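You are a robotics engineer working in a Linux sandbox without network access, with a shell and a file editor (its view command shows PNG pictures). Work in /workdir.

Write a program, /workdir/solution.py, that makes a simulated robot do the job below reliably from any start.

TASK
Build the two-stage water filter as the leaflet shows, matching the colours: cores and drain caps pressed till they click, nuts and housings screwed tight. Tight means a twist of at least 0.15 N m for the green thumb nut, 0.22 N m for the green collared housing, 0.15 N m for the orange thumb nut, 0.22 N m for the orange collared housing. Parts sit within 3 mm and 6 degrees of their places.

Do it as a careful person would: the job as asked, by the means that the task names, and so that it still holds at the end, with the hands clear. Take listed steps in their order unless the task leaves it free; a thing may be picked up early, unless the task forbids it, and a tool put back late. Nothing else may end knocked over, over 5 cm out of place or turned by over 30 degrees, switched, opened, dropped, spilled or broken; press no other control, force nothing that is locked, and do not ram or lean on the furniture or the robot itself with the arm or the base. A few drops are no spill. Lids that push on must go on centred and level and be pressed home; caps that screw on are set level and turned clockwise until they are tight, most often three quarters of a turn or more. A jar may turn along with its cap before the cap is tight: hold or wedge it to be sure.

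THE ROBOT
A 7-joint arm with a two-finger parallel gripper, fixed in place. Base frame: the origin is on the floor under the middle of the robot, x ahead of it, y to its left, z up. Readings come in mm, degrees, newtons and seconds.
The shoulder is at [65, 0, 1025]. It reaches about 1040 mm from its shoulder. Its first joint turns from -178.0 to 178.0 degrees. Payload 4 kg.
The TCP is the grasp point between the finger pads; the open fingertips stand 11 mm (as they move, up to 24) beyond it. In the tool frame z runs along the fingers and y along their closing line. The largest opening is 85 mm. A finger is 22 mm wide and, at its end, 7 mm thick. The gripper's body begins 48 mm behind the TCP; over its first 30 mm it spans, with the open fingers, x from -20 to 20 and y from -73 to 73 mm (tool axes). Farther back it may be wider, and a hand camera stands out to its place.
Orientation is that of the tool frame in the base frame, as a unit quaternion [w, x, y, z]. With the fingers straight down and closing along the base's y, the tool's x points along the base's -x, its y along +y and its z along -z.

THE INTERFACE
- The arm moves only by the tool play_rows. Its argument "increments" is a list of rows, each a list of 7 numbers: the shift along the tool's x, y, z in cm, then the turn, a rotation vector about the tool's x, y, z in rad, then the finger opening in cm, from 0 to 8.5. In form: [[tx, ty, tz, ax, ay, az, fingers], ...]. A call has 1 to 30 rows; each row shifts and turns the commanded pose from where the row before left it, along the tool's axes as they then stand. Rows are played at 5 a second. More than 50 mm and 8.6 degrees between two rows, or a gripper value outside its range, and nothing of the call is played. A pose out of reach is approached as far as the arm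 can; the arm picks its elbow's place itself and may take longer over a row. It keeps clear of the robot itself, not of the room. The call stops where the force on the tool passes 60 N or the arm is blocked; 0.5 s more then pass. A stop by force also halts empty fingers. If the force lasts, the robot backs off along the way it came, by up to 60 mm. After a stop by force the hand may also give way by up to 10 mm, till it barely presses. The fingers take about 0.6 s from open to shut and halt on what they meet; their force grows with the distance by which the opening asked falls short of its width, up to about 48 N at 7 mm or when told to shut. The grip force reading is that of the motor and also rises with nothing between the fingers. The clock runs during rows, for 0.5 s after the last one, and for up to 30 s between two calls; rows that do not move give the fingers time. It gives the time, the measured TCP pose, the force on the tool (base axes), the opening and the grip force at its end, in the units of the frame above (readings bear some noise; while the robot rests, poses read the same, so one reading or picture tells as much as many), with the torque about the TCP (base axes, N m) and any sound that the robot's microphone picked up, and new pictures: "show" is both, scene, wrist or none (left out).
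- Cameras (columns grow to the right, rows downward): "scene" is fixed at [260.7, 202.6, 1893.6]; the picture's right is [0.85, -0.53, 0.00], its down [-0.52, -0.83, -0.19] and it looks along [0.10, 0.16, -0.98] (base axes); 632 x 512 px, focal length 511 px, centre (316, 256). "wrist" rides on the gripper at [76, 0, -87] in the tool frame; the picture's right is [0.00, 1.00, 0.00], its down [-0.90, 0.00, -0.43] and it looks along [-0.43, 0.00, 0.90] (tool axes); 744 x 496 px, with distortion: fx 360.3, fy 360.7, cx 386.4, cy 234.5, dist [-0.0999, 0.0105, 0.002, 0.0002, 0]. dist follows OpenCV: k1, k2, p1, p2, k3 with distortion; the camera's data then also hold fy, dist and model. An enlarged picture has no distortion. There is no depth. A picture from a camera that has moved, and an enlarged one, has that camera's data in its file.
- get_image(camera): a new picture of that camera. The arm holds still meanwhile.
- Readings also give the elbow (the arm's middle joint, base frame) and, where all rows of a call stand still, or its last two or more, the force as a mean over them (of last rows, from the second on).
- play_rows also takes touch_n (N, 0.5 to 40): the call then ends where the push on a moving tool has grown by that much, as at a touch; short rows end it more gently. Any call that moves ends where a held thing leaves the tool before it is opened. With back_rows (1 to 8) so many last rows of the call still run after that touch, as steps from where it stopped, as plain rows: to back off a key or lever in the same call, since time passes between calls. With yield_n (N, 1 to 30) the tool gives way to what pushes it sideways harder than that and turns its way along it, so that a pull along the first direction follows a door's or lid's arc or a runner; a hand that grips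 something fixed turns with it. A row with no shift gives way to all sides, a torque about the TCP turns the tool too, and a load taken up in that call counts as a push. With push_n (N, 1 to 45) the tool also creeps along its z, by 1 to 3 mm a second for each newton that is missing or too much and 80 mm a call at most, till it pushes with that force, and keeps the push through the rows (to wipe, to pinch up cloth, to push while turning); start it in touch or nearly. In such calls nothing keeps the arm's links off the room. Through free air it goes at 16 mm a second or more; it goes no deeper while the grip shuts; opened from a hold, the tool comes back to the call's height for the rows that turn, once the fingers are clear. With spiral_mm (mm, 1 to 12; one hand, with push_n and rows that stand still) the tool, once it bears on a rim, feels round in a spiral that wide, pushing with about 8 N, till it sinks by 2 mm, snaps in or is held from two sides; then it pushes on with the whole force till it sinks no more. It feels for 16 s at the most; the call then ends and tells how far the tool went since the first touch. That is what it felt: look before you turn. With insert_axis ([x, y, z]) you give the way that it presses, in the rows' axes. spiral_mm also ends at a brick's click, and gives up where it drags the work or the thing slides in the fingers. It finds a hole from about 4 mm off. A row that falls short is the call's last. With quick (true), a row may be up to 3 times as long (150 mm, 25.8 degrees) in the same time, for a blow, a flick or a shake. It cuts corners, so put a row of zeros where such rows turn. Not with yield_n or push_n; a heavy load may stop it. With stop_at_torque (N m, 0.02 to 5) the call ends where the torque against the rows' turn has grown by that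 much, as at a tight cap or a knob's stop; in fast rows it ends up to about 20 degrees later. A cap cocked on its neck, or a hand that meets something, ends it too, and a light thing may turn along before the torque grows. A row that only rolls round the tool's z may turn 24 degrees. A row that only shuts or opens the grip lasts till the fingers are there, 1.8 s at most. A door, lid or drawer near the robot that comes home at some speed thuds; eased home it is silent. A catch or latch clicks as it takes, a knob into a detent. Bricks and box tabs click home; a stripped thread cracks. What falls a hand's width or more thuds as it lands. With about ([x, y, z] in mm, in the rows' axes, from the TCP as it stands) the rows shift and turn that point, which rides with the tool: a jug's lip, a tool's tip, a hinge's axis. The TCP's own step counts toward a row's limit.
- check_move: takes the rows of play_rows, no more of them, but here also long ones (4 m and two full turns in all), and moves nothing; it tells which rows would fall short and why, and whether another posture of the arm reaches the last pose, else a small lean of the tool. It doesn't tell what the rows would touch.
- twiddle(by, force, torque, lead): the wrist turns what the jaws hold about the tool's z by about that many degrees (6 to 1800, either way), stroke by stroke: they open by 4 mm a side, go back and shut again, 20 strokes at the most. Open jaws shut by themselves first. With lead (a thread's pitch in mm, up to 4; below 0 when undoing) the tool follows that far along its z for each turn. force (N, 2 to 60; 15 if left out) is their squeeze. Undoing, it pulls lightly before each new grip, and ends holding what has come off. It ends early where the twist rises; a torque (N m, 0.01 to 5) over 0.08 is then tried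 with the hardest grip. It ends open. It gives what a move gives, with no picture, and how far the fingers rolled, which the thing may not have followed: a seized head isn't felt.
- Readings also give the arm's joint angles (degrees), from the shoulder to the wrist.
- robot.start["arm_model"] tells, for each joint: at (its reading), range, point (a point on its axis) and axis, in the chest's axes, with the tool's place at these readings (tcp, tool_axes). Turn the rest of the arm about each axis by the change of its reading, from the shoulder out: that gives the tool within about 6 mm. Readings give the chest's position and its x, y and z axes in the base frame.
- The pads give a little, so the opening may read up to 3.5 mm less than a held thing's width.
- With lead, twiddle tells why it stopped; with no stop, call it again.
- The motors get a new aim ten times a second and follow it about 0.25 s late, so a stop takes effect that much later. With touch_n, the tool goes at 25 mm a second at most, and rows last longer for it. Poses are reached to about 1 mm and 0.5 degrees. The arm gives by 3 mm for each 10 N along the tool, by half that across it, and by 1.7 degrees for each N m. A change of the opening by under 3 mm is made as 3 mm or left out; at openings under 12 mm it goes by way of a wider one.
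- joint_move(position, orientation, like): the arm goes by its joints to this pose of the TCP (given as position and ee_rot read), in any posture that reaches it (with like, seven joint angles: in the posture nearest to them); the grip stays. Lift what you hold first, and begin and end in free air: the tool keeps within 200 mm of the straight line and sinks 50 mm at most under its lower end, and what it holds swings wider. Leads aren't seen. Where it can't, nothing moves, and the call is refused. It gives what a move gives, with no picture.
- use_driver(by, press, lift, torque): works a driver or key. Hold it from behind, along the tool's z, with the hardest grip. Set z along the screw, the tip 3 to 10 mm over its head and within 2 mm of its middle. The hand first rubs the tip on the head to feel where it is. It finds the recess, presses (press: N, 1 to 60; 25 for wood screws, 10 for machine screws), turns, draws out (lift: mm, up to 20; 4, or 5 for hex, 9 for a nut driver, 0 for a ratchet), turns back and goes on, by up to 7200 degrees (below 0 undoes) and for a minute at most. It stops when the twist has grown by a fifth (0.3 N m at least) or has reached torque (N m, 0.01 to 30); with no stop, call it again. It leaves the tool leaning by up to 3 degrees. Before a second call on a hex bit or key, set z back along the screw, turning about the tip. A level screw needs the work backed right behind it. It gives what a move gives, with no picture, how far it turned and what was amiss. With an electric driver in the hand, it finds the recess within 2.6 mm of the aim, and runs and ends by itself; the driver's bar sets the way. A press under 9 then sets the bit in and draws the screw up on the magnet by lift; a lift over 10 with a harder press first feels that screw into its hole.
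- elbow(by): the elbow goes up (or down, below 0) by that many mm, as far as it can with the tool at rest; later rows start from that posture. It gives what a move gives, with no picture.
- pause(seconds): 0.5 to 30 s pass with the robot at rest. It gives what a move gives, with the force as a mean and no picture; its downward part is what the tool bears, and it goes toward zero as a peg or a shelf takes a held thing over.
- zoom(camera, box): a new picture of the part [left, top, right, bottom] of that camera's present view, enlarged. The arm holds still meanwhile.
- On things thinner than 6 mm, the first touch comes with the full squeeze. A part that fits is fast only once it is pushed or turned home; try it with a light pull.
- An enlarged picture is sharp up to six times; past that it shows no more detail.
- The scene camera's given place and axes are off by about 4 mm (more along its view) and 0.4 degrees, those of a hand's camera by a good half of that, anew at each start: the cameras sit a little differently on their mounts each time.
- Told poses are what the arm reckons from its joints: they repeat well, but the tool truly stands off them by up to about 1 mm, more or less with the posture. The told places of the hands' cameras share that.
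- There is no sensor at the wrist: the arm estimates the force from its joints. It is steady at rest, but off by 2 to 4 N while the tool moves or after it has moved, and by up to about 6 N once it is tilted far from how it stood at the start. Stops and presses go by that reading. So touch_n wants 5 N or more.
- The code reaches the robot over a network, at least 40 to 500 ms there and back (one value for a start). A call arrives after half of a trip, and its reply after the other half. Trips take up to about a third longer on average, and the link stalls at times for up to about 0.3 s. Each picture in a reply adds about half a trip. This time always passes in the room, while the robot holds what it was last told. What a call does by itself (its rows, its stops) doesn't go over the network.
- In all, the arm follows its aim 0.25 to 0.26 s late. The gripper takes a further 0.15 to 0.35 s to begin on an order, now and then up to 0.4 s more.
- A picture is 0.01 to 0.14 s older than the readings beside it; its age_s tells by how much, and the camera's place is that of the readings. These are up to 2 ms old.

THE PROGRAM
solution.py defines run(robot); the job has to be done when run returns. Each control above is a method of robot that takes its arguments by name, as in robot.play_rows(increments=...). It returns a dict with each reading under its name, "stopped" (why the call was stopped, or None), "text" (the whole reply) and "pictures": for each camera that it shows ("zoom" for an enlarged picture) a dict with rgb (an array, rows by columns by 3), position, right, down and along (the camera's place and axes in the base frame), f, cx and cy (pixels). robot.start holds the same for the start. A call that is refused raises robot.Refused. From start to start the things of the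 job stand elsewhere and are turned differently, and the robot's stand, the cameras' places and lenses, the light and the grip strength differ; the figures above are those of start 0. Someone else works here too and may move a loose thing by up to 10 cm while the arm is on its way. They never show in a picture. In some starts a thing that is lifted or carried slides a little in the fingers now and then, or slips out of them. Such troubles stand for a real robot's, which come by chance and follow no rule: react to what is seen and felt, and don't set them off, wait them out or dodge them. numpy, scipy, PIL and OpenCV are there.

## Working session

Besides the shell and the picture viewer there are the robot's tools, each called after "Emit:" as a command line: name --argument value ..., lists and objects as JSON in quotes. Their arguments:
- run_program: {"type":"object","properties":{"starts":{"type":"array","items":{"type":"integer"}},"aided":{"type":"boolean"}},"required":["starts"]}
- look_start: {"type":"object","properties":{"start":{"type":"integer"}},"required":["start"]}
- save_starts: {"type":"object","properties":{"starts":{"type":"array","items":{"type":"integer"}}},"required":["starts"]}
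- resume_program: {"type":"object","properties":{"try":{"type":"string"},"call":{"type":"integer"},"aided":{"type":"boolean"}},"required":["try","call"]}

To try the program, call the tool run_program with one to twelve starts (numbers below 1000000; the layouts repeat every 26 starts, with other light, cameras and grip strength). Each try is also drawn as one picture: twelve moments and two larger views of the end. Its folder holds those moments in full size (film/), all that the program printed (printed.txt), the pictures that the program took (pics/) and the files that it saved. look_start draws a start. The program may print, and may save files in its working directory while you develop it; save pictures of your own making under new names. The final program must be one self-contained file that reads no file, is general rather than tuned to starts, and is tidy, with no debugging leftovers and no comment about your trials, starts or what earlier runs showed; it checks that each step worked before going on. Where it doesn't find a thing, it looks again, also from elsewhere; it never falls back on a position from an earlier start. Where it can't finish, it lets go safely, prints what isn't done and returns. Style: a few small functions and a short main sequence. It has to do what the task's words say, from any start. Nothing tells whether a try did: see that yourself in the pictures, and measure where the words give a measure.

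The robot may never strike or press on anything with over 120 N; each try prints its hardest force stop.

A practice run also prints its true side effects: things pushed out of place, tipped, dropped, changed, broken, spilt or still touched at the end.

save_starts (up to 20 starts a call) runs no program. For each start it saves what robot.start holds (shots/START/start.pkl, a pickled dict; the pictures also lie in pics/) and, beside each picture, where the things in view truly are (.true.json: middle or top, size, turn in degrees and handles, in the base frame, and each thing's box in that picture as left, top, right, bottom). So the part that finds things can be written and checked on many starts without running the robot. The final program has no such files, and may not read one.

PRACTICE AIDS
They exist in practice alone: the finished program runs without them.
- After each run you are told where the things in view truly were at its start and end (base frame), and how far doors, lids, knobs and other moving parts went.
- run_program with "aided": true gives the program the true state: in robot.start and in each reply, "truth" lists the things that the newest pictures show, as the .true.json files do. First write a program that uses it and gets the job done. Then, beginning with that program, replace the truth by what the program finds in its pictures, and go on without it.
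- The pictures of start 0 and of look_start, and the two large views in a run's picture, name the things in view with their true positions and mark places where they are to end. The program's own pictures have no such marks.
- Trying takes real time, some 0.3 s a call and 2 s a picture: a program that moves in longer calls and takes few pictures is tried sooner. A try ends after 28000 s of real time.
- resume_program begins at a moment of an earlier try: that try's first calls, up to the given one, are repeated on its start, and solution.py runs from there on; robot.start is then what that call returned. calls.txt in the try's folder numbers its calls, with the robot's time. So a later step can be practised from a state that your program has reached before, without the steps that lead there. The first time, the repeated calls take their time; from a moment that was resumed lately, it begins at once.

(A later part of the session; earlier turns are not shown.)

```bash
cd /workdir && cat src/h_handle.py src/g_plan.py
```

```text
# ---------------------------------------------------------------- taking and placing

FELT_SQUEEZE = 5.5


def viewpoint(arm, bench, grasp):
    """A pose near a grasp from which the hand camera looks steeply down on its part."""
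    yaw, lean, roll = yaw_lean_roll(grasp.pose)
    for distance, view_lean in itertools.product((90, 130, 190), (np.clip(lean, 0, 40), lean / 2, lean)):
        axes = tool_axes(yaw, view_lean, roll)
        for away in (-axes[:, 2], Z):
            pose = pose_of(grasp.part.middle + (distance + grasp.part.kind.length / 3) * away, axes)
            if room_for_hand(arm, bench, replace(grasp, pose=pose, opening=85), None) > 8:
                return pose
    return shifted(grasp.pose, 2 * HOVER * Z)


def sight(arm, bench, part):
    """Looks at a part from close by and brings its pose up to date. Gives None if it is no longer there."""
    bench.observe(Chart(arm.look(), np.array([*part.middle[:2], bench.table + 5])))
    near = [other for other in bench.loose if other.kind is part.kind and np.linalg.norm(other.middle - part.middle) < 30]
    if not near:
        return None
    part = near[0]
    axis = part.pose[:3, 2]
    seen = arm.measure(part, [2 * X, 2 * Y, 0.4 * Z], [3 * Z, np.cross(axis, Z)] if part.tilt > 45 else [])
    foot = np.array([[*seen.middle[:2], hull_points(seen.kind, seen.pose)[:, 2].min() + 3.5]])
    if seen.score < 0.7 or distances(foot, bench.fixed_blocks())[0] < 0:
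        seen = locate_stray(arm, bench, part, carried(arm.pose, arm.camera_in_tool[:3, 3])) or seen
    if seen.score < 0.6:
        bench.loose.remove(part)
        return None
    part.pose = seen.pose
    return part


def plan_grasp(arm, bench, part, step):
    """A grasp that serves at the step's place too; failing that, and with less merit, one that only lifts the part."""
    grasp = best_grasp(arm, bench, part, step)
    if step and grasp.merit < 1.5:
        grasp = best_grasp(arm, bench, part)
        grasp.merit = min(grasp.merit, grasp.merit / 4)
    return grasp


def approach(arm, bench, kind, step=None, near=None):
    """Hovers over a part of a kind: one near a place or on a stage, else the easiest to take. Gives it and its grasp."""
    for _ in range(6):
        if len(bench.known(kind)) < bench.needs(kind):
            search(arm, bench, kind)
        wanted = bench.bosses.values() if near is None else [near]
        alike = [part for part in bench.known(kind)
                 if any(np.linalg.norm((part.middle - place)[:2]) < 50 for place in wanted)] or bench.known(kind)
        part, grasp = max(((part, plan_grasp(arm, bench, part, step)) for part in alike), key=lambda option: option[1].merit)
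        if grasp.part is None:
            raise Trouble(f"the {kind.name} is out of reach")
        arm.travel(viewpoint(arm, bench, grasp), bench, opening=85)
        part = sight(arm, bench, part)
        if part:
            return part, plan_grasp(arm, bench, part, step)
    raise Trouble(f"the {kind.name} is not where it was seen")


def come_down(arm, bench, grasp):
    """Brings the open fingers round a part."""
    if grasp.merit < -1:
        raise Trouble("the fingers have no room")
    above = shifted(grasp.pose, 45 * Z)
    if angle_apart(arm.aim, above) > 15 or np.linalg.norm((arm.aim - above)[:2, 3]) > 12:
        arm.travel(above, bench, opening=grasp.opening)
    arm.settle(above, within=1.0, opening=grasp.opening)
    if arm.feel(grasp.pose, force=8) and arm.pose[2, 3] > grasp.pose[2, 3] + 2:
        raise Trouble(f"the fingers met something at the {grasp.part.kind.name}")


def lift(arm, bench, part, grasp):
    """Lifts what the fingers have shut on. Gives the grasp as it has turned out."""
    load = replace(grasp, pose=arm.pose, width=arm.gap)
    if arm.feel(shifted(arm.aim, 25 * Z), force=20):
        raise Trouble(f"the {part.kind.name} does not come free")
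    bench.loose.remove(part)
    arm.load = load
    if not arm.holds:
        raise Trouble(f"the {part.kind.name} slipped from the fingers")
    return load


def take(arm, bench, part, grasp):
    come_down(arm, bench, grasp)
    arm.grip(grasp.width - FELT_SQUEEZE if part.kind is FELT else 0)
    if abs(arm.gap - grasp.width + 1.5) > 5 or arm.squeeze < 1.5:
        raise Trouble(f"the fingers missed the {part.kind.name}")
    return lift(arm, bench, part, grasp)


def release(arm, opening):
    arm.load = None
    arm.grip(opening)
    arm.withdraw(HOVER)


def set_down(arm, bench, placing):
    arm.travel(shifted(placing.pose, 20 * Z), bench, placing.held)
    arm.feel(shifted(placing.pose, -2 * Z), force=6, step=3)
    bench.loose.append(placing.part)
    release(arm, placing.opening)


def make_room(arm, bench, part):
    """Lays aside the neighbour that most hinders the fingers at a part, if there is one."""
    def merit_without(other):
        rest = copy.copy(bench)
        rest.loose = [one for one in bench.loose if one is not other]
        return best_grasp(arm, rest, part).merit

    neighbours = [other for other in bench.loose if other is not part and other.kind is not SEAL
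                  and np.linalg.norm(other.middle - part.middle) < 110 and best_grasp(arm, bench, other).merit > 0]
    other = max(neighbours, key=merit_without, default=None)
    if other is None or merit_without(other) < merit_without(None) + 1:
        return False
    grasp = take(arm, bench, *approach(arm, bench, other.kind, near=other.middle))
    set_down(arm, bench, better_place(arm, bench, grasp))
    return True


def fetch(arm, bench, step):
    """Takes a part so that it can be brought to its place; one that lies awkwardly is first laid better."""
    for _ in range(5):
        part, grasp = approach(arm, bench, step.kind, step)
        if grasp.merit < 0.15 and make_room(arm, bench, part):
            continue
        grasp = take(arm, bench, part, grasp)
        if best_placing(arm, bench, grasp, bench.goal(step), step.stage).merit > 0.5:
            return grasp
        set_down(arm, bench, better_place(arm, bench, grasp, step))
    raise Trouble(f"the {step.kind.name} cannot be held as its place needs")


def in_hand(arm, grasp):
    """The grasp as it is now. The part is taken to have slid in the fingers only as far as the picture clearly shows."""
    x, y, z = arm.pose[:3, :3].T
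    kind, pose = grasp.part.kind, arm.pose @ grasp.held.pose
    if kind is FELT:
        pose[:3, :3] -= (1 - arm.gap / (2 * kind.radius)) * np.outer(y, y) @ pose[:3, :3]
    view = arm.look_at(hull_points(kind, pose, 12))
    fits = [fit(view, kind, pose, [across * x, 0.5 * y, along * z], [swing * y, 0.7 * np.cross(y, pose[:3, 2])])
            for across, along, swing in ((1.5, 0.15, 1), (2, 1.5, 3), (6, 4.5, 9))]
    pose, share = next(one for one in fits if one[1] > max(share for _, share in fits) - 0.1)
    if share < 0.6 or not arm.holds:
        raise Trouble(f"the {kind.name} cannot be made out in the fingers")
    pose[:3, :3] = Rotation.from_matrix(pose[:3, :3]).as_matrix()
    return replace(grasp, part=Part(kind, pose), pose=arm.pose)


def aligned(grasp, goal):
    """The tool pose that brings a held part to a goal with the least turning."""
    axis, origin = grasp.part.pose[:3, 2], grasp.part.pose[:3, 3]
    turned = swung(grasp.pose, turn(np.cross(axis, goal[:3, 2]), angle_between(axis, goal[:3, 2])), origin)
    return shifted(turned, goal[:3, 3] - origin)


def deliver(arm, bench, grasp, step):
    """Lowers a held part onto its stage until it bears; where it catches on a rim, the hand feels for the way in.

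    A disc that has passed the shoulder of its core may slide the rest of the way by itself.
    """
    goal = bench.goal(step, step.loose)
    headroom = bench.top_of(step.stage) - goal[2, 3]
    for _ in range(3):
        placing = best_placing(arm, bench, grasp, goal, step.stage)
        if placing.merit < 0:
            raise Trouble(f"the hand has no room to place the {step.kind.name}")
        arm.travel(shifted(placing.pose, (headroom + 20) * Z), bench, grasp.held)
        grasp = in_hand(arm, grasp)
        if grasp.part.tilt < 8:
            break
    pose = aligned(grasp, goal)
    arm.settle(shifted(pose, (headroom + 5) * Z), within=0.4)
    arm.feel(shifted(pose, -2.5 * Z))
    leeway = max(3, headroom - 21) if step.kind.form == "disc" else 3
    for _ in range(3):
        if arm.holds and arm.pose[2, 3] > pose[2, 3] + leeway:
            arm.press(10, spiral_mm=4, insert_axis=(-arm.pose[2, :3]).tolist())
    if arm.pose[2, 3] > pose[2, 3] + leeway:
        raise Trouble(f"the {step.kind.name} does not go into its place")


def place_part(arm, bench, step):
    grasp = fetch(arm, bench, step)
    deliver(arm, bench, grasp, step)
    bench.built[step] = Part(step.kind, bench.goal(step, step.loose))
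    release(arm, grasp.opening)


def free_hand(arm, bench):
    """Puts back what the fingers still hold, or else opens them, and rises."""
    arm.grip(arm.opening)
    try:
        if arm.holds:
            arm.rise(HOVER)
            set_down(arm, bench, arm.load)
    except Trouble:
        pass
    release(arm, max(arm.opening, arm.gap + 10))
    arm.unwind(bench.table)
# ---------------------------------------------------------------- choosing grasps

HOVER, AMPLE_ROOM = 70, 6
# Where the fingers may take a part, best first: a height on its axis, and how far the fingertips go past that.
STANDING_HOLDS = {"seal": [(-1.5, 0)], "core": [(38, 0)], "housing": [(62, 0)], "disc": [(1.5, 0), (5, 0)],
                  "nut": [(1.5, 0), (5, 0)], "cap": [(4, 0), (8, 0)]}
LYING_HOLDS = {"core": [(38, 6.5), (46, 5), (31, 5), (55, 4), (30, 3)], "housing": [(50, 14), (62, 9), (40, 9), (72, 6)],
               "disc": [(4, 8)], "nut": [(5, 8)], "cap": [(8, 6)]}


@dataclass
class Grasp:
    part: Part
    pose: np.ndarray
    width: float
    opening: float
    strain: float = 0.0
    merit: float = -100.0

    @property
    def held(self):
        """The part in the tool's frame."""
        return Part(self.part.kind, np.linalg.inv(self.pose) @ self.part.pose)


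def ways_to_take(part):
    """Orientations of the tool that close across a part's axis: the part turned to match, the axes and their strain."""
    if part.tilt < 45:
        for yaw, lean in itertools.product(range(0, 360, 10), (0, 6, -6, 12, -12, 18, 24, 30)):
            axes = tool_axes(yaw, lean)
            yield part, axes, abs(lean) / 2 + 2 * abs(90 - angle_between(axes[:, 1], part.pose[:3, 2]))
        return
    for roll, flip, lean in itertools.product((0, 12, -12, 24, -24), (0, 180), range(-60, 61, 6)):
        rolled = turn(part.pose[:3, 2], roll)
        axes = rolled @ tool_axes(heading(part.pose[:3, 2]) + flip, lean)
        strain = (lean / 40) ** 2 + (min(angle_between(axes[:, 2], -part.pose[:3, 2]), 90) / 40) ** 2 - 2.5 + abs(roll) / 6
        yield Part(part.kind, swung(part.pose, rolled, part.middle)), axes, strain


def grasps(part, table):
    holds = (STANDING_HOLDS if part.tilt < 45 else LYING_HOLDS)[part.kind.form]
    for turned, axes, strain in ways_to_take(part):
        for (rank, (along, past)), spare in itertools.product(enumerate(holds), (11, 6)):
            width = next(2 * r for low, high, r in part.kind.solids + part.kind.glass if low <= max(along, 0) <= high)
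            point, droop = carried(part.pose, along * Z), 11 * abs(axes[2, 0]) + (width / 2 + 10) * abs(axes[2, 1])
            if part.tilt < 45:
                point = point + droop * Z + 12 * axes[:, 2] * [1, 1, 0]
            past = min(past, (point[2] - droop - table - 1.5) / -axes[2, 2])
            if past > 2 or part.tilt < 45:
                yield Grasp(turned, pose_of(point - axes[:, 2] * (finger_reach(width) - past), axes), width,
                            width + spare, strain + 1.5 * rank + (11 - spare) / 2)


def best_of(arm, options, room_for):
    """The grasp with the most room for the least strain. Its merit is below 0 if none will do."""
    rated = []
    for grasp in options:
        yaw = yaw_lean_roll(grasp.pose)[0] - heading(grasp.pose[:3, 3] - arm.shoulder)
        rated.append((1 + (grasp.strain + abs(wrap(yaw)) / 60 + angle_apart(arm.pose, grasp.pose) / 45) / 15, grasp))
    best = Grasp(None, None, 0, 0)
    for burden, grasp in sorted(rated, key=lambda rating: rating[0]):
        if AMPLE_ROOM / burden <= best.merit:
            break
        room = min(room_for(grasp), AMPLE_ROOM)
        best = max(best, replace(grasp, merit=min(room, room / burden)), key=lambda grasp: grasp.merit)
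    return best


def room_for_hand(arm, bench, grasp, without):
    """How many mm the open hand has to spare in a grasp."""
    if not (in_reach(arm.shoulder, grasp.pose) and in_reach(arm.shoulder, shifted(grasp.pose, HOVER * Z), 8)):
        return -100
    hand = hand_points(grasp.opening)
    points, body = carried(grasp.pose, hand), hand[:, 2] < -40
    blocks = bench.blocks(without)
    if isinstance(without, Part):
        blocks += [own for own in part_blocks(without.kind, without.pose) if own[4] + own[5] > grasp.width / 2 + 4]
    return min((distances(points, blocks) - 0.5 - 5 * body).min(), points[body, 2].min() - bench.table - 8)


def best_placing(arm, bench, grasp, goal, stage=None):
    """The same grasp with its part at a goal, turned about the vertical as suits the hand best."""
    there = Part(grasp.part.kind, goal)
    pose = goal @ np.linalg.inv(grasp.held.pose)
    options = [replace(grasp, part=Part(there.kind, swung(goal, spin, there.middle)), pose=swung(pose, spin, there.middle))
               for spin in (turn(Z, angle) for angle in range(0, 360, 10)) if pose[2, 2] < -0.1]
    return best_of(arm, options, lambda placing: room_for_hand(arm, bench, placing, stage))


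def better_place(arm, bench, grasp, step=None):
    """A placing on free table; with a step, one from which the part can be taken straight to its place."""
    kind, spots = grasp.part.kind, bench.free_spots(arm.shoulder)
    tilt, height = min(kind.rests, key=lambda rest: abs(rest[0] - grasp.part.tilt))
    righted = turn(np.cross(Z, grasp.part.pose[:3, 2]), tilt - grasp.part.tilt)
    for spot, towards in itertools.product(spots, (90, -90, 60, -60, 120, -120)):
        spin = turn(Z, heading(spot - arm.shoulder) + towards - yaw_lean_roll(grasp.pose)[0])
        part = Part(kind, swung(grasp.part.pose, spin @ righted, grasp.part.middle))
        part.pose[:3, 3] += [*(spot - part.middle)[:2], bench.table + height - part.pose[2, 3]]
        placing = replace(grasp, part=part, pose=part.pose @ np.linalg.inv(grasp.held.pose))
        if room_for_hand(arm, bench, placing, None) > 3 and best_grasp(arm, bench, part, step).merit > 3:
            return placing
    raise Trouble(f"there is no free place for the {kind.name}")


def best_grasp(arm, bench, part, step=None):
    """The best grasp of a loose part; with a step, one that also has room at its place."""
    placings = {}

    def room_for(grasp):
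        room = room_for_hand(arm, bench, grasp, part)
        if step is None or room < 0:
            return room
        hold = tuple(np.round(grasp.held.pose[:3, 2:] * [20, 0.1]).ravel())
        if hold not in placings:
            placing = best_placing(arm, bench, grasp, bench.goal(step), step.stage)
            placings[hold] = room_for_hand(arm, bench, placing, step.stage) if placing.part else -100
        return min(room, placings[hold])

    return best_of(arm, grasps(part, bench.table), room_for)
```

```bash
cd /workdir && cat src/c_vision.py src/d_sbench.py
```

```text
# ---------------------------------------------------------------- pictures

HUES = {"red": (-12, 13), "orange": (14, 30), "yellow": (37, 56), "green": (95, 160), "blue": (200, 232)}
SATURATIONS = {"red": 0.36, "orange": 0.45, "yellow": 0.5, "green": 0.3, "blue": 0.42}


class View:
    """A picture with its camera; mount corrects the camera's told pose, and screens are parts that hide others."""

    def __init__(self, picture, mount=np.eye(4), hand=None, screens=()):
        self.rgb, self.hand, self.screens = picture["rgb"], hand, screens
        self.told = pose_of(picture["position"], np.column_stack([picture[k] for k in ("right", "down", "along")]))
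        self.pose = self.told @ mount
        self.eye = self.pose[:3, 3]
        self.focal = np.array([picture["f"], picture.get("fy", picture["f"])])
        self.centre = np.array([picture["cx"], picture["cy"]]) - 0.5
        self.distortion = picture.get("dist", np.zeros(5))
        self.size = np.array(self.rgb.shape[1::-1])

    def project(self, points):
        local = (points - self.eye) @ self.pose[:3, :3]
        x, y = (local[..., k] / np.maximum(local[..., 2], 1e-3) for k in (0, 1))
        k1, k2, p1, p2, _ = self.distortion
        r2 = np.minimum(x * x + y * y, 4.0)
        radial = 1 + k1 * r2 + k2 * r2 * r2
        bent = np.stack([x * radial + 2 * p1 * x * y + p2 * (r2 + 2 * x * x),
                         y * radial + 2 * p2 * x * y + p1 * (r2 + 2 * y * y)], axis=-1)
        return bent * self.focal + self.centre

    def on_level(self, pixels, z):
        """The points at height z that these pixels show."""
        flat = ((np.reshape(pixels, (-1, 1, 2)) - self.centre) / self.focal).astype(float)
        flat = cv2.undistortPoints(flat, np.eye(3), np.asarray(self.distortion, float))[:, 0]
        rays = np.column_stack([flat, np.ones(len(flat))]) @ self.pose[:3, :3].T
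        return self.eye + rays * (z - self.eye[2]) / np.minimum(rays[:, 2:], -1e-3)

    def pixels_per_mm(self, points):
        return self.focal[0] / np.maximum((points - self.eye) @ self.pose[:3, 2], 1.0)

    def frames(self, points, margin=2):
        pixels = self.project(points)
        return np.all((pixels > margin) & (pixels < self.size - 1 - margin), axis=-1)

    def shows(self, points, margin=2):
        """Which points lie in the picture, and behind neither the hand nor a screen."""
        shown = self.frames(points, margin) & ~hidden_by_hand(points, self.eye, *self.hand)
        for part in self.screens:
            shown &= ~hidden_by_part(points, self.eye, part.kind, part.pose)
        return shown


def ramp(values, middle, width):
    return np.clip((values - middle) / width + 0.5, 0, 1)


def hsv_layers(rgb):
    return cv2.split(cv2.cvtColor(cv2.GaussianBlur(rgb.astype(np.float32), (0, 0), 0.7), cv2.COLOR_RGB2HSV))


def hue_mask(layers, colour):
    """How surely each pixel has this colour, from 0 to 1."""
    hue, saturation, value = layers
    low, high = HUES[colour]
    in_hue = (high - low) / 2 - np.abs(wrap(hue - (low + high) / 2))
    return ramp(in_hue, 0, 4) * ramp(saturation, SATURATIONS[colour], 0.12) * ramp(value, 22, 15)


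def sample(image, pixels):
    grid = pixels.reshape(-1, pixels.shape[-2], 2).astype(np.float32)
    values = cv2.remap(image, grid, None, cv2.INTER_LINEAR, borderMode=cv2.BORDER_REPLICATE)
    return values.reshape(pixels.shape[:-1] + image.shape[2:])


def has_colour(view, part):
    """Whether the upper end of a standing part shows the part's colour."""
    low, high, radius = part.kind.solids[-1]
    ring = carried(part.pose, high * Z + circle(24) * (radius + part.kind.bore * (low == 0)) / 2)
    layers, pixels = hsv_layers(view.rgb), view.project(ring[view.shows(ring)])
    if len(pixels) < 3:
        return False
    shown = [colour for colour in HUES if sample(hue_mask(layers, colour), pixels).mean() > 0.4]
    bright = np.median(sample(layers[2], pixels)) > 0.48 * np.percentile(layers[2], 80)
    return part.kind.colour in (shown or ["white" if bright else "black"])


def hidden_by_hand(points, eye, tool, opening):
    """Which points lie behind a finger or the palm."""
    rays = points[:, None] + (eye - points)[:, None] * np.linspace(0, 0.95, 96)[:, None]
    x, y, z = np.moveaxis(carried(np.linalg.inv(tool), rays), -1, 0)
    back, out = finger_reach(opening) - z, np.abs(y) - opening / 2
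    finger = (np.abs(x) < 12.5) & (back > -1.5) & (out > -1.2) & (out < 9 + 0.25 * back)
    slit = np.interp(z, [-70, finger_reach(opening) - 42], [5, opening / 2 - 1]) * (z > -50)
    links = (np.abs(x) < 21) & (back > 36) & (np.abs(y) >= slit) & (np.abs(y) < 76)
    return (finger | links).any(axis=1)


def hidden_by_part(points, eye, kind, pose=np.eye(4)):
    """Which points lie behind a part."""
    rays = carried(np.linalg.inv(pose), points[:, None] + unit(eye - points)[:, None] * np.geomspace(0.7, 100, 40)[:, None])
    height, radius = rays[..., 2], np.hypot(rays[..., 0], rays[..., 1])
    hidden = np.zeros(len(points), bool)
    for low, high, outer in kind.solids + kind.glass:
        inner = kind.bore if kind.bore and low == 0 else -1
        hidden |= ((height > low + 0.15) & (height < high - 0.15) & (radius < outer - 0.15)
                   & (radius > inner + 0.15)).any(axis=1)
    return hidden


def visible_edges(kind, pose, eye):
    """Points on the rims and outlines of a part that the eye sees, with their directions."""
    eye = carried(np.linalg.inv(pose), eye)
    points, tangents = [], []
    rims = [(height, r) for low, high, r in kind.solids for height in (low, high)]
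    rims += [(height, kind.bore) for height in kind.solids[0][:2] if kind.bore]
    for height, r in rims:
        spokes = circle(int(np.clip(5 * r, 24, 110)))
        points.append(spokes * r + height * Z)
        tangents.append(np.cross(Z, spokes))
    for low, high, r in kind.solids:
        heights = np.arange(low + 1, high - 0.5, 1.0)[:, None]
        beside = np.degrees(np.arccos(min(1.0, r / max(np.hypot(*eye[:2]), 1e-6))))
        for side in (-1, 1) if beside > 30 else ():
            points.append(turn(Z, heading(eye) + side * beside)[:, 0] * r + heights * Z)
            tangents.append(np.tile(Z, (len(heights), 1)))
    points, tangents = np.concatenate(points), np.concatenate(tangents)
    seen = ~hidden_by_part(points, eye, kind)
    return carried(pose, points[seen]), tangents[seen] @ pose[:3, :3].T


def edge_strengths(view, features, points, normals, offsets):
    """How clear an edge the picture has at these offsets (mm) across each point's edge, from 0 to 1."""
    scale = view.pixels_per_mm(points)[:, None, None]
    pixels = view.project(points)[:, None] + normals[:, None] * offsets[:, None] * scale
    half = normals[:, None] * np.maximum(0.22 * scale, 1.1)
    contrast = np.sum((sample(features, pixels + half) - sample(features, pixels - half)) ** 2, axis=-1)
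    return contrast / (contrast + 0.2 ** 2) + 0.03 * np.sqrt(contrast)


def best_blend(strengths, offsets, slopes, start, spread):
    """The blend of movements that lays the most points on edges, by a narrowing random search."""
    random = np.random.default_rng(0)
    rows, step = np.arange(len(slopes)), offsets[1] - offsets[0]
    mean, covariance = np.zeros(len(start)), np.eye(len(start)) * spread ** 2
    for count in (4000, 1000, 600, 400, 400, 300, 300):
        tries = random.multivariate_normal(mean, covariance, count)
        tries[0] = mean
        index = np.clip(np.rint((tries @ slopes.T - offsets[0]) / step), 0, len(offsets) - 1).astype(int)
        scores = strengths[rows, index].mean(axis=1) - 0.004 * np.sum((tries + start) ** 2, axis=1)
        best = tries[np.argsort(-scores)[:25]]
        mean = best[0]
        covariance = 1.3 * (best - mean).T @ (best - mean) / len(best) + 1e-9 * np.eye(len(start))
    return mean


def fit(view, kind, pose, shifts, turns=()):
    """Moves a part's model onto its edges in the picture.

    shifts (mm) and turns (axis times degrees) are the ways in which it may move, each as long as
    it is likely to be. Gives the pose and the share of the model's edges that the picture shows.
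    """
    pixel = 1 / view.pixels_per_mm(pose[:3, 3])
    layers = np.log(cv2.GaussianBlur(view.rgb.astype(np.float32), (0, 0), max(0.6, 0.08 / pixel)) + 8)
    features = np.dstack([layers, 0.5 * hue_mask(hsv_layers(view.rgb), kind.colour)]) if kind.colour in HUES else layers
    moves = np.array([[*s, 0, 0, 0] for s in shifts] + [[0, 0, 0, *np.radians(t)] for t in turns])
    blend, share = np.zeros(len(moves)), 0.0
    for spread, slack in ((1.0, 0.7), (0.4, 0.4), (0.2, 0.25), (0.1, 0.15)):
        pivot = carried(pose, Z * kind.length / 2)
        points, tangents = visible_edges(kind, pose, view.eye)
        seen = view.shows(points)
        if seen.sum() < 30:
            return pose, 0.0
        points, tangents = points[seen], tangents[seen]
        pixels = view.project(points)
        normals = unit(view.project(points + 0.1 * tangents) - pixels) @ [[0, 1], [-1, 0]]
        steps = moves[:, None, :3] + np.cross(moves[:, None, 3:], points - pivot)
        slopes = 100 * np.sum((view.project(points + 0.01 * steps) - pixels) * normals, axis=-1).T
        slopes /= view.pixels_per_mm(points)[:, None]
        span = 1.5 + 2.5 * spread * np.linalg.norm(slopes, axis=1).max()
        offsets = np.arange(-span, span, max(0.04, slack / 4))
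        sharp = edge_strengths(view, features, points, normals, offsets)
        strengths = ndimage.gaussian_filter1d(sharp, slack / (offsets[1] - offsets[0]), axis=1)
        change = best_blend(strengths / np.percentile(strengths.max(axis=1), 80), offsets, slopes, blend, spread)
        blend += change
        move = change @ moves
        pose = shifted(swung(pose, Rotation.from_rotvec(move[3:]).as_matrix(), pivot), move[:3])
        near = np.abs(offsets - (slopes @ change)[:, None]) < 0.35
        share = np.mean((sharp * near).max(axis=1) > 0.3)
    return pose, share




def locate(view, kind, guesses, across=2.5):
    """The part that fits the picture best, free to shift and lean from any of these poses."""
    fits = [fit(view, kind, guess, [across * X, across * Y, 2.5 * Z], 4.5 * guess[:3, :2].T) for guess in guesses]
    return Part(kind, *max(fits, key=lambda one: one[1]))
# ---------------------------------------------------------------- the bench

class Bench:
    """What is known of the table and of everything on it."""
    BOSS_HEIGHT, BOSS_SPACING = 60, 106
    PEG_HEIGHT, PEG_SPACING, STEP_HEIGHT = 18, 92, 21

    def __init__(self, table):
        self.table = table
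        self.bosses = {}
        self.leaflet, self.stand, self.pegs = [], [], []
        self.loose, self.built = [], {}
        self.ground = []

    @property
    def middle(self):
        return sum(self.bosses.values()) / 2

    def goal(self, step, above=0.0):
        return pose_of(self.bosses[step.stage] + (step.height + above) * Z)

    def needs(self, kind):
        return sum(step.kind is kind and step not in self.built for step in leaflet_steps())

    def known(self, kind):
        return [part for part in self.loose if part.kind is kind]

    def parts_on(self, stage):
        return [part for step, part in self.built.items() if step.stage == stage]

    def screens(self, step):
        """What stands on a stage besides the step's own part."""
        boss = Part(BOSS[step.stage], pose_of(self.bosses[step.stage] - BOSS[step.stage].length * Z))
        return [boss] + [part for other, part in self.built.items() if other.stage == step.stage and other != step]

    def top_of(self, stage):
        return max([self.bosses[stage][2]] + [part.pose[2, 3] + part.kind.length for part in self.parts_on(stage)])

    def fixed_blocks(self, without=None):
        """The manifold, the leaflet, the stand and what is built, but for one stage."""
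        along = heading(self.bosses["orange"] - self.bosses["green"])
        blocks = [block(self.middle, along, length, width, self.table + height)
                  for length, width, height in ((115, 50, 5), (87, 33, 44), (112, 15, 40))]
        for stage in set(STAGES) - {without}:
            blocks.append(block(self.bosses[stage], 0, 23, 23, self.bosses[stage][2], 23))
            blocks += [b for part in self.parts_on(stage) for b in part_blocks(part.kind, part.pose)]
        return blocks + self.leaflet + self.stand

    def blocks(self, without=None):
        """All obstacles but one loose part or one stage."""
        return self.fixed_blocks(without) + [b for part in self.loose if part is not without
                                             for b in part_blocks(part.kind, part.pose)]

    def free_spots(self, shoulder):
        """The roomiest places within easy reach, among the things that were seen on the table."""
        grid = self.middle * [1, 1, 0] + [[x, y, self.table] for x in range(-330, 331, 22) for y in range(-330, 331, 22)]
        walls = ConvexHull(np.array(self.ground)[:, :2]).equations
        inside = (grid[:, :2] @ walls[:, :2].T + walls[:, 2]).max(axis=1) < -10
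        stretch = np.abs(np.linalg.norm((grid - shoulder)[:, :2], axis=1) - 500)
        worth = np.minimum(distances(grid, self.blocks()), 110) - 0.1 * stretch - 1000 * ~inside
        spots = []
        for spot in grid[np.argsort(-worth)[:np.sum(worth > 30)]]:
            if all(np.linalg.norm(spot - other) > 60 for other in spots):
                spots.append(spot)
        return spots[:6]

    def in_sight(self, points, eye):
        """Which points no fixed thing hides from the eye."""
        rays = points[:, None] + unit(eye - points)[:, None] * np.geomspace(7, 240, 20)[:, None]
        return distances(rays, self.fixed_blocks()).min(axis=1) > 0

    def find_bosses(self, chart):
        found = find_parts(chart, [(kind, kind.rests[0]) for kind in BOSS.values()], self.table)
        for green, orange in itertools.product(*([part for part in found if part.kind is BOSS[s]] for s in STAGES)):
            if abs(np.linalg.norm(green.middle - orange.middle) - self.BOSS_SPACING) < 8:
                self.bosses = {part.kind.colour: carried(part.pose, Z * part.kind.length) for part in (green, orange)}
        return bool(self.bosses)

    def find_leaflet(self, charts):
        """The leaflet's foot is the straight near edge of the large patch of paper behind the manifold."""
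        back = np.cross(Z, unit(self.bosses["orange"] - self.bosses["green"]))
        back *= np.sign(back @ self.middle)
        axes, paper = np.column_stack([np.cross(back, Z), back]), []
        for chart in charts:
            mask = cv2.morphologyEx((chart.masks["paper"] > 0.5).astype(np.uint8), cv2.MORPH_OPEN, chart.square(3))
            _, labels, boxes, centres = cv2.connectedComponentsWithStats(mask)
            large = (boxes[:, 4] * chart.cell ** 2 > 6000) & ((chart.points(centres) - self.middle) @ back > 110)
            paper.append((chart.points(np.argwhere(large[labels] & (labels > 0))[:, ::-1]) - self.middle) @ axes)
        paper = np.concatenate(paper)
        if len(paper) == 0:
            raise Trouble("the leaflet is not in sight")
        strips = np.rint(paper[:, 0] / 10)
        edge = np.array([[10 * strip, paper[strips == strip, 1].min()] for strip in np.unique(strips)])
        lines = [np.polyfit(*edge[[i, j]].T, 1) for i, j in itertools.combinations(range(len(edge)), 2) if j - i > 3]
        on_line = max((np.abs(np.polyval(line, edge[:, 0]) - edge[:, 1]) < 3 for line in lines if abs(line[0]) < 0.5), key=sum)
        line, across = np.polyfit(*edge[on_line].T, 1), edge[on_line, 0]
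        first, last = (self.middle + axes @ [u, np.polyval(line, u)] for u in (across[0], across[-1]))
        back, steps = np.cross(Z, unit(last - first)), (0, 10, 20, 35, 50, 70, 100, 130, 200)
        self.leaflet = [block((first + last) / 2 + back * (near + 100), heading(last - first),
                              np.linalg.norm(last - first) / 2 + 8, 100, self.table + 1.5 * min(far, 175))
                        for near, far in zip(steps, steps[1:])]

    def find_stand(self, chart, seals):
        """The stand is known by the two seals on its pegs; most of its wood lies behind them."""
        for first, second in itertools.combinations([seal.pose[:3, 3] for seal in seals], 2):
            if abs(np.linalg.norm(second - first) - self.PEG_SPACING) < 6:
                middle, along = (first + second) / 2, heading(second - first)
                back = max((turn(Z, along + side)[:, 0] for side in (-90, 90)), key=lambda back: sample(
                    chart.masks["wood"], chart.cells(middle + back * np.arange(45, 90, 3)[:, None])).mean())
                self.pegs = self.pegs or [first.copy(), second.copy()]
                self.stand = [block(middle + back * 27, along, 81, 66, self.table + 6),
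                              block(middle + back * 67, along, 81, 26, self.table + 25),
                              *(block(peg, 0, 25, 25, self.table + self.STEP_HEIGHT, 25) for peg in (first, second))]

    def observe(self, chart, odd=()):
        """Brings the loose parts up to date. Kinds in odd are sought in unusual positions too."""
        eye = chart.view.eye
        seals = find_parts(chart, [(SEAL, SEAL.rests[0])], self.table + self.PEG_HEIGHT)
        self.find_stand(chart, seals)
        gone = [part for part in self.loose if self.is_gone(chart, part)]
        odd = {*odd, *(part.kind for part in self.loose if abs(part.tilt - part.kind.rests[0][0]) > 30)}
        found = seals
        for guesses in ([(kind, kind.rests[0]) for kind in LOOSE], [(kind, rest) for kind in odd for rest in kind.rests[1:]]):
            found += find_parts(chart, guesses, self.table, lambda points: self.in_sight(points, eye))
        self.loose = found + [old for old in self.loose if old not in gone and not any(map(old.overlaps, found))]
        self.ground += [part.middle for part in found]
        return found

    def suspects(self, chart, kind):
        """What is left on an observed chart that may be a part lying aslant or on top of something."""
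        def off_leaflet(points):
            return distances(points, self.leaflet) > 0

        known = [part.middle for part in self.loose + list(self.built.values()) if part.kind.colour == kind.colour]
        known += [top for stage, top in self.bosses.items() if stage == kind.colour]
        return [guess for guess in guess_parts(chart, [(kind, rest) for rest in kind.rests], self.table, off_leaflet)
                if all(np.linalg.norm(chart.cells(guess.middle) - chart.cells(point)) * chart.cell > 22 for point in known)]

    def is_gone(self, chart, part):
        """Whether a part's place is in plain view and bare of its colour."""
        if not (chart.view.shows(hull_points(part.kind, part.pose), 50).all()
                and self.in_sight(part.middle[None], chart.view.eye)[0]):
            return False
        cover = chart.cover(part.kind, part.pose) > 0
        return cover.any() and chart.masks[part.kind.colour][cover].mean() < 0.35
```

```bash
cd /workdir && cat dev.py build.py ed.py L; cat /tmp/lib.py; W=200 ./L 036_start26 | head -90
```

```text
# ---- development hooks
import time as _time, pickle as _pickle, base64 as _b64, traceback as _tb, zlib as _zlib
np.set_printoptions(suppress=True,linewidth=220,precision=1)
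_n=[0]; _calls=[0]; _last={}; _quiet=[0]; _logf=open('log.txt','w')
def log(*a): print(*a,file=_logf,flush=True)
def both(*a): print(*a); log(*a)
class Logged:
    def __init__(s,r): s._r=r; s.start=r.start; s.Refused=r.Refused
    def __getattr__(s,name):
        def call(**k):
            _calls[0]+=1
            r=getattr(s._r,name)(**k)
            _last.update(r)
            if name not in('zoom','get_image'):
                o={a:b for a,b in k.items() if a not in('increments','show','position','orientation','like','insert_axis')}
                st=(r['stopped'] or '').replace('the force on the tool changed by as much as was asked; the commanded pose now lies on the row\x27s line, as far along as the tool got','TOUCH')
                log('   ',_calls[0],name[:4],len(k.get('increments',[])),o or '','t',r['t'],r['position'],'F',r['wrist_force'],'gap',r['finger_gap'],r['gripper_force'],'q',np.round(r['joint angles']).astype(int),st[:260],r.get('heard',''))
                if name=='twiddle' or 'spiral_mm' in k: log('        ',r['text'].replace('\n',' | ').split('1.0]]')[-1][:300])
            return r
        return call
def draw(view,kind,pose,img=None,col=(255,0,255)):
    img=view.rgb[:,:,::-1].copy() if img is None else img
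    P,_=visible_edges(kind,pose,view.eye)
    for u,v in view.project(P[view.shows(P)]): cv2.circle(img,(int(round(u)),int(round(v))),1,col,-1)
    return img
_fit=fit
def fit(view,kind,pose,shifts,turns=()):
    p,s=_fit(view,kind,pose,shifts,turns)
    if not np.any(view.distortion):
        _n[0]+=1
        img=draw(view,kind,p)
        cv2.putText(img,f'{_n[0]} {kind.name} {s:.2f}',(5,22),0,.7,(0,255,255),2)
        cv2.imwrite(f'fit_{_n[0]:03d}.jpg',img)
        log('      fit',_n[0],kind.name,p[:3,3],'tilt %.1f'%angle_between(p[:3,2],Z),'moved',p[:3,3]-pose[:3,3],'%.1fdeg'%angle_between(p[:3,2],pose[:3,2]),'share %.2f'%s)
    return p,s
def trace(*names):
    for name in names:
        def wrapped(*a,_f=globals()[name],_name=name,**k):
            log(' >',_name,*[getattr(x,'name',x) for x in a if isinstance(x,(Kind,str))]); t=_time.process_time()
            try: r=_f(*a,**k)
            except Trouble as e: log(' !',_name,e); raise
            g=r[1] if isinstance(r,tuple) and len(r)==2 else r
            if isinstance(g,Grasp) and g.part is not None: log(' <',_name,'merit %.1f'%g.merit,'ylr',np.array(yaw_lean_roll(g.pose)),'held',g.held.pose[:3,3],'cpu %.1f'%(_time.process_time()-t))
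            elif isinstance(r,float): log(' <',_name,'%.1f'%r)
            return r
        globals()[name]=wrapped
def truth(arm,name,camera='wrist'):
    for t in arm.robot.get_image(camera=camera).get('truth',[]):
        if name in t['name']: both('   TRUE',t['name'],t['centre'],t['tilt'],t['foot_top_z'])
def save(arm,bench,tag):
    P=lambda L:[(p.kind.name,p.pose) for p in L]; S=leaflet_steps()
    d=dict(vars(bench),loose=P(bench.loose),built={S.index(s):p.pose for s,p in bench.built.items()})
    _pickle.dump((d,arm.mount,arm.shoulder,arm.camera_in_tool,{k:v for k,v in arm.wide.items() if k!='rgb'},_calls[0]),open(f'state_{tag}.pkl','wb'))
    log('== saved',tag,'call',_calls[0],'t',_last.get('t'))
def restore(robot,blob):
    d,mount,shoulder,cam,wide,_calls[0]=_pickle.loads(_zlib.decompress(_b64.b64decode(blob)))
    K={k.name:k for k in LOOSE}; P=lambda L:[Part(K[n],p) for n,p in L]; S=leaflet_steps()
    bench=Bench(740); bench.pegs=[np.array([*b[:2],758.]) for b in d['stand'][2:]]; vars(bench).update(d,loose=P(d['loose']),built={S[i]:Part(S[i].kind,p) for i,p in d['built'].items()})
    arm=Arm.__new__(Arm); arm.robot,arm.mount,arm.shoulder,arm.camera_in_tool=robot,mount,shoulder,cam
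    arm.wide=dict(wide,rgb=np.zeros((496,744,3),np.uint8)); arm.clicked=False; arm.load=None; arm.note(robot.start); arm.opening=arm.gap
    return arm,bench
_locate=locate
def locate(view,kind,guesses,*a):
    global fit
    keep,fit=fit,_fit
    try: p=_locate(view,kind,guesses,*a)
    finally: fit=keep
    _n[0]+=1; img=draw(view,kind,p.pose); cv2.putText(img,f'{_n[0]} {kind.name} {p.score:.2f}',(5,22),0,.7,(0,255,255),2); cv2.imwrite(f'fit_{_n[0]:03d}.jpg',img)
    log('      loc',_n[0],kind.name,p.pose[:3,3],'tilt %.1f'%p.tilt,'of',len(guesses),'share %.2f'%p.score)
    return p
_fos=find_on_stage
def find_on_stage(arm,bench,step,*a):
    p=_fos(arm,bench,step,*a); log('   stage',*([p.pose[:3,3]-bench.goal(step)[:3,3],'tilt %.1f'%p.tilt,'%.2f'%p.score] if p else [None])); return p
trace(*[n for n in ('find_manifold','calibrate','survey','search','approach','take','set_down','make_room','in_hand','deliver','tip_seal','pinch_seal','drop_seal','push_down','take_stock','locate_stray','press_home','screw_tight','free_hand','is_on_stage') if n in globals()])
_do_step=do_step
def do_step(arm,bench,step):
    save(arm,bench,'%02d'%leaflet_steps().index(step)); log('## step',leaflet_steps().index(step),step)
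    _do_step(arm,bench,step)
_run=run
def run(robot):
    robot=Logged(robot)
    if not STATE: return _run(robot)
    arm,bench=restore(robot,STATE)
    try:
        for step in leaflet_steps()[len(bench.built):len(bench.built)+globals().get('COUNT',99)]:
            if abs(arm.joints[2])>35: arm.unwind(bench.table)
            do_step(arm,bench,step)
    except Trouble as e: both('Stopped',e)
import sys,glob,zlib,base64,pickle
src=''.join(open(f).read().rstrip('\n')+'\n\n\n' for f in sorted(glob.glob('/workdir/src/*.py')))
if len(sys.argv)>1:
    src+=open('/workdir/dev.py').read()
    if len(sys.argv)>2:
        raw=open(sys.argv[2],'rb').read(); print('resume at call',pickle.loads(raw)[-1])
        src+='STATE=%r\n'%base64.b64encode(zlib.compress(raw))
    else: src+='STATE=None\n'
    src+=open(sys.argv[1]).read()
src=src.rstrip('\n')+'\n'
compile(src,'solution.py','exec'); open('/workdir/solution.py','w').write(src)
def sub(p,*pairs):
    p='/workdir/'+p; s=open(p).read()
    for a,b in zip(pairs[::2],pairs[1::2]):
        assert a in s,(p,a)
        s=s.replace(a,b)
    open(p,'w').write(s)
def cut(p,first,last,new):
    p='/workdir/'+p; s=open(p).read(); a=s.index(first); b=s.index(last,a+1) if last else len(s)
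    open(p,'w').write(s[:a]+new+s[b:])
#!/bin/bash
# L run from [to]  : compact log
f=$(ls -d runs/$1*|head -1)/log.txt
sed -n "/${2:-saved survey}/,/${3:-zzzz}/p" $f | sed -E 's/ +/ /g; s/ q \[[^]]*\]//; s/; the commanded pose.*measured one//; s/ play / p/; s/F \[[^]]*\] //; s/stopped in row/row/' | cut -c1-${W:-130}
import glob,pickle,time,sys
for f in sorted(glob.glob('/workdir/src/*.py')): exec(open(f).read())
np.set_printoptions(suppress=True,linewidth=220,precision=1)
import json
def load(run,tag):
    d,mount,shoulder,cam,wide,_=pickle.load(open(f'{run}/state_{tag}.pkl','rb'))
    S=leaflet_steps(); K={k.name:k for k in LOOSE}; P=lambda L:[Part(K[n],p) for n,p in L]
    b=Bench(740); vars(b).update(d,loose=P(d['loose']),built={S[i]:Part(S[i].kind,p) for i,p in d['built'].items()})
    def view(f,gap=85):
        pic=json.load(open(f[:-4]+'.json')); pic={k:np.array(v) if isinstance(v,list) else v for k,v in pic.items()}; pic['rgb']=cv2.imread(f)[:,:,::-1].copy()
        return View(pic,mount,(View(pic).told@np.linalg.inv(cam),gap))
    return b,view
import re
def fits(run):
    """(number, kind, position, context, gap, file) for the fits after the survey"""
    L=open(run+'/log.txt').read().split('\n'); out=[]; ctx=''; gap=85; K={k.name:k for k in LOOSE}
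    for l in L:
        m=re.search(r' gap ([\d.]+)',l)
        if m: gap=float(m[1])
        if l.startswith(' > '): ctx=l.split()[1]
        if l.startswith(' < deliver') or l.startswith(' < in_hand'): ctx='after'
        m=re.match(r'\s+fit (\d+) (\w+ \w+) \[([^\]]*)\].*share ([\d.]+)',l)
        if m and m[2] in K: out.append([int(m[1]),K[m[2]],np.array(m[3].split(),float),ctx,gap,float(m[4])])
    Fs=sorted(glob.glob(run+'/pics/*zoom.png'),key=lambda f:int(f.split('/')[-1].split('_')[0]))
    return [o+[f] for o,f in zip(out[::-1],Fs[::-1])][::-1]
def checks(run):
    """the zoom pictures of sits calls: (fit number, step index, ctx, gap, result, file)"""
    L=open(run+'/log.txt').read().split('\n'); out=[]; ctx=''; gap=85; k=-1; rep=0; step=-1
    Fs=sorted(glob.glob(run+'/pics/*zoom.png'),key=lambda f:int(f.split('/')[-1].split('_')[0]))
    for i,l in enumerate(L):
        m=re.search(r' gap ([\d.]+)',l)
        if m: gap=float(m[1])
        if l.startswith('## step'): step=int(l.split()[2])
        if l.startswith(' > '): ctx=l.split()[1]; rep=0
        m=re.match(r'\s+fit (\d+) (\w+ \w+) ',l)
        if m:
            if m[2]=='orange boss' or (ctx=='in_hand' and rep in(1,2)): pass
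            else: k+=1
            rep+=1
            if L[i+1].startswith('   sits'): out.append((int(m[1]),step,ctx,gap,'True' in L[i+1],Fs[k]))
    assert k==len(Fs)-1,(run,k,len(Fs))
    return out
```

```bash
cd /workdir && W=210 ./L 036_start26 "## step 0" | head -110; ls runs/036_start26 | head -80
```

```text
## step 0 the black seal of the green stage
 > approach black seal
 29 p21 t 71.4 [605.8, 241.7, 852.0] gap 85.2 0.0 
 fit 17 black seal [604.8 243.2 758.6] tilt 0.0 moved [0.1 0. 0.4] 0.0deg share 1.00
 < approach merit 6.0 ylr [30. 0. -0.] held [ 0. 0. 17.8] cpu 1.9
 > tip_seal
 32 p3 t 74.5 [605.3, 243.2, 821.3] gap 69.1 0.1 
 33 p10 {'touch_n': 8} t 77.1 [605.7, 243.3, 777.1] gap 69.1 0.1 
 34 p2 t 78.5 [605.7, 243.2, 777.1] gap 57.6 28.2 
 35 p3 t 79.6 [608.8, 238.6, 780.0] gap 55.9 17.2 
 36 p2 t 81.0 [608.7, 238.4, 780.4] gap 68.9 0.0 
 37 p4 t 82.3 [608.8, 238.0, 851.1] gap 68.9 0.1 
 loc 18 black seal [604.8 241. 758.8] tilt 0.1 of 13 share 1.00
 > approach black seal
 39 p7 t 85.9 [605.6, 240.9, 851.9] gap 84.7 0.0 
 fit 19 black seal [604.7 241.1 758.6] tilt 0.0 moved [0.2 0. 0.4] 0.0deg share 1.00
 < approach merit 6.0 ylr [30. 0. -0.] held [ 0. 0. 17.8] cpu 2.2
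 > tip_seal
 42 p3 t 89.3 [605.8, 241.5, 821.2] gap 68.9 0.1 
 43 p2 t 90.3 [604.6, 240.6, 821.1] gap 68.9 0.0 
 44 p10 {'touch_n': 8} t 92.8 [604.6, 241.7, 776.0] gap 68.9 0.1 
 45 p2 t 94.2 [604.3, 241.3, 776.0] gap 57.1 23.2 
 46 p3 t 96.2 [606.5, 237.8, 779.2] gap 56.9 17.9 
 47 p2 t 97.5 [606.5, 237.8, 779.3] gap 70.1 0.1 
 48 p4 t 98.9 [607.1, 237.9, 849.8] gap 70.1 0.0 
 loc 20 black seal [605.3 240.9 759.4] tilt 3.1 of 13 share 1.00
 > approach black seal
 50 p8 t 103.1 [675.8, 184.4, 851.1] gap 84.7 0.0 
 fit 21 black seal [676. 185.8 758.8] tilt 0.0 moved [ 0.2 -0. 0.6] 0.0deg share 1.00
 < approach merit 6.0 ylr [20. 0. -0.] held [ 0. -0. 17.8] cpu 1.9
 > tip_seal
 53 p3 t 106.2 [675.5, 186.0, 820.6] gap 70.1 0.1 
 54 p2 t 107.1 [675.7, 185.9, 822.2] gap 70.1 0.2 
 55 p10 {'touch_n': 8} t 109.7 [676.1, 185.6, 776.6] gap 70.1 0.1 
 56 p2 t 111.1 [676.0, 185.7, 776.6] gap 57.6 28.2 
 57 p3 t 112.7 [679.0, 177.1, 779.9] gap 55.2 17.1 row 3: the held thing left the tool 
 58 p1 t 113.5 [679.1, 177.1, 780.0] gap 55.7 16.0 
 59 p2 t 114.8 [679.1, 177.1, 780.0] gap 69.1 0.0 
 60 p4 t 116.2 [679.0, 177.4, 850.4] gap 69.1 0.2 
 loc 22 black seal [680.9 174.8 756.8] tilt 24.2 of 13 share 1.00
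 > pinch_seal
 62 p7 t 120.0 [671.5, 195.5, 821.2] gap 19.9 0.0 
 63 p2 t 121.0 [671.7, 195.7, 802.6] gap 19.9 0.0 
 64 p2 t 122.0 [671.6, 195.6, 803.6] gap 19.9 0.0 
 65 p12 {'touch_n': 6} t 124.9 [672.0, 195.9, 785.1] gap 19.9 0.6 
 66 p2 t 126.5 [672.6, 197.1, 785.1] gap 7.9 47.7 
 67 p6 {'touch_n': 20} t 128.3 [671.5, 195.5, 807.3] gap 7.9 47.9 
 < pinch_seal merit -5.8 ylr [23.5 0.1 -0.1] held [ 0. 24.9 24.5] cpu 0.0
 > drop_seal
 68 p16 t 132.1 [437.8, 475.8, 849.1] gap 7.9 48.3 
 loc 23 black seal [446.7 453.5 823.9] tilt 10.6 of 5 share 0.99
 70 p3 t 133.8 [437.4, 476.2, 829.8] gap 7.9 47.7 
 71 p2 t 134.8 [437.5, 474.9, 829.6] gap 7.9 47.3 
 72 p2 t 135.8 [436.4, 475.3, 828.9] gap 7.9 47.8 
 73 p2 t 136.7 [436.1, 474.7, 829.2] gap 7.9 47.7 
 74 p6 {'touch_n': 6} t 138.6 [436.8, 474.7, 824.3] gap 7.9 48.1 row 6: TOUCH 
 75 p2 t 139.6 [436.9, 474.5, 825.2] gap 7.9 47.7 
 76 p2 t 141.0 [436.9, 474.6, 825.2] gap 16.1 0.0 
 77 p4 t 142.3 [436.9, 474.9, 895.5] gap 16.1 0.1 
 loc 24 black seal [446.7 450.8 785.8] tilt 8.4 of 1 share 0.86
 loc 25 black seal [446.9 451.7 794.4] tilt 15.0 of 3 share 0.99
 loc 26 black seal [446.9 451.8 794.6] tilt 15.2 of 9 share 1.00
 stage [ 0.1 -0.3 10.5] tilt 15.2 1.00
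 79 p8 t 146.2 [446.2, 451.6, 855.8] gap 85.2 0.0 
 loc 27 black seal [447. 451.8 794.5] tilt 14.6 of 1 share 0.99
 stage [ 0.1 -0.3 10.4] tilt 14.6 0.99
 81 p6 t 148.8 [446.6, 451.5, 840.6] gap 50.4 0.1 
 82 p2 t 149.8 [447.0, 452.0, 830.9] gap 50.4 0.1 
 83 p8 {'touch_n': 7} t 151.9 [446.7, 453.0, 810.4] gap 50.9 1.5 
 84 p9 {'push_n': 20} t 154.3 [447.1, 452.5, 808.1] gap 51.6 10.0 
 85 p2 t 156.7 [446.0, 452.8, 809.2] gap 75.6 0.1 
 86 p4 t 158.1 [446.8, 451.0, 867.3] gap 75.6 0.1 
 loc 28 black seal [445.9 450. 782.7] tilt 4.9 of 1 share 0.85
 loc 29 black seal [446.9 451.7 788.1] tilt 8.9 of 3 share 0.90
 loc 30 black seal [447.3 451.9 793.7] tilt 17.0 of 9 share 1.00
 stage [ 0.4 -0.2 9.5] tilt 17.0 1.00
 88 p6 t 161.3 [446.5, 452.0, 855.8] gap 85.2 0.1 
 loc 31 black seal [447.5 451.3 794.7] tilt 11.8 of 1 share 0.86
 loc 32 black seal [446.8 451.6 788.2] tilt 8.7 of 3 share 0.89
 loc 33 black seal [447.1 451.9 793.4] tilt 16.8 of 9 share 1.00
 stage [ 0.3 -0.2 9.2] tilt 16.8 1.00
 90 p6 t 164.6 [446.7, 452.0, 840.6] gap 50.4 0.0 
 91 p2 t 165.5 [447.0, 452.5, 830.4] gap 50.4 0.0 
 92 p2 t 166.5 [446.8, 451.4, 831.4] gap 50.4 0.0 
 93 p2 t 167.5 [447.2, 452.4, 831.5] gap 50.4 0.1 
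 94 p2 t 168.4 [446.7, 452.4, 831.3] gap 50.4 0.1 
 95 p8 {'touch_n': 7} t 170.6 [446.4, 452.2, 809.6] gap 50.4 0.9 
 96 p9 {'push_n': 20} t 173.0 [447.1, 452.3, 808.1] gap 51.6 8.1 
 97 p2 t 175.2 [446.7, 453.0, 809.6] gap 74.9 0.0 
 98 p4 t 176.6 [446.9, 452.0, 867.3] gap 74.9 0.0 
 loc 34 black seal [446. 450.6 784.5] tilt 6.3 of 1 share 0.84
 loc 35 black seal [446.5 451.6 787.9] tilt 9.3 of 3 share 0.89
 loc 36 black seal [447. 451.9 793.6] tilt 17.3 of 9 share 1.00
 stage [ 0.1 -0.2 9.4] tilt 17.3 1.00
 100 p6 t 179.7 [446.6, 451.8, 855.7] gap 85.2 0.1 
 loc 37 black seal [447.4 451.3 794.7] tilt 11.9 of 1 share 0.85
 loc 38 black seal [446.6 451.5 788.3] tilt 9.0 of 3 share 0.89
 loc 39 black seal [447.1 451.8 793.5] tilt 17.1 of 9 share 1.00
 stage [ 0.2 -0.3 9.3] tilt 17.1 1.00
 102 p6 t 183.2 [446.9, 452.5, 841.2] gap 50.4 0.1 
 103 p2 t 184.1 [447.2, 452.0, 831.0] gap 50.4 0.0 
 104 p8 {'touch_n': 7} t 186.3 [447.0, 452.4, 810.2] gap 50.4 0.9 
 105 p9 {'push_n': 20} t 188.7 [447.1, 452.1, 808.0] gap 51.6 10.3 
 106 p2 t 191.3 [446.3, 452.5, 809.1] gap 75.6 0.0 
 107 p4 t 192.7 [447.2, 451.3, 865.7] gap 75.6 0.1 
 loc 40 black seal [446.3 450.9 786.1] tilt 8.0 of 1 share 0.88
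 loc 41 black seal [446.5 451.2 787.4] tilt 8.5 of 3 share 0.90
 loc 42 black seal [447. 451.6 793.3] tilt 17.2 of 9 share 1.00
 stage [ 0.1 -0.5 9.1] tilt 17.2 1.00
 > free_hand
calls.txt
film
film.png
fit_001.jpg
fit_002.jpg
fit_003.jpg
fit_004.jpg
fit_005.jpg
fit_006.jpg
fit_007.jpg
fit_008.jpg
fit_009.jpg
fit_010.jpg
fit_011.jpg
fit_012.jpg
fit_013.jpg
fit_014.jpg
fit_015.jpg
fit_016.jpg
fit_017.jpg
fit_018.jpg
fit_019.jpg
fit_020.jpg
fit_021.jpg
fit_022.jpg
fit_023.jpg
fit_024.jpg
fit_025.jpg
fit_026.jpg
fit_027.jpg
fit_028.jpg
fit_029.jpg
fit_030.jpg
fit_031.jpg
fit_032.jpg
fit_033.jpg
fit_034.jpg
fit_035.jpg
fit_036.jpg
fit_037.jpg
fit_038.jpg
fit_039.jpg
fit_040.jpg
fit_041.jpg
fit_042.jpg
fit_043.jpg
fit_044.jpg
fit_045.jpg
fit_046.jpg
fit_047.jpg
fit_048.jpg
fit_049.jpg
fit_050.jpg
fit_051.jpg
fit_052.jpg
fit_053.jpg
fit_054.jpg
fit_055.jpg
fit_056.jpg
fit_057.jpg
fit_058.jpg
fit_059.jpg
fit_060.jpg
fit_061.jpg
fit_062.jpg
fit_063.jpg
fit_064.jpg
fit_065.jpg
fit_066.jpg
fit_067.jpg
fit_068.jpg
fit_069.jpg
fit_070.jpg
fit_071.jpg
fit_072.jpg
fit_073.jpg
fit_074.jpg
fit_075.jpg
fit_076.jpg
fit_077.jpg
```

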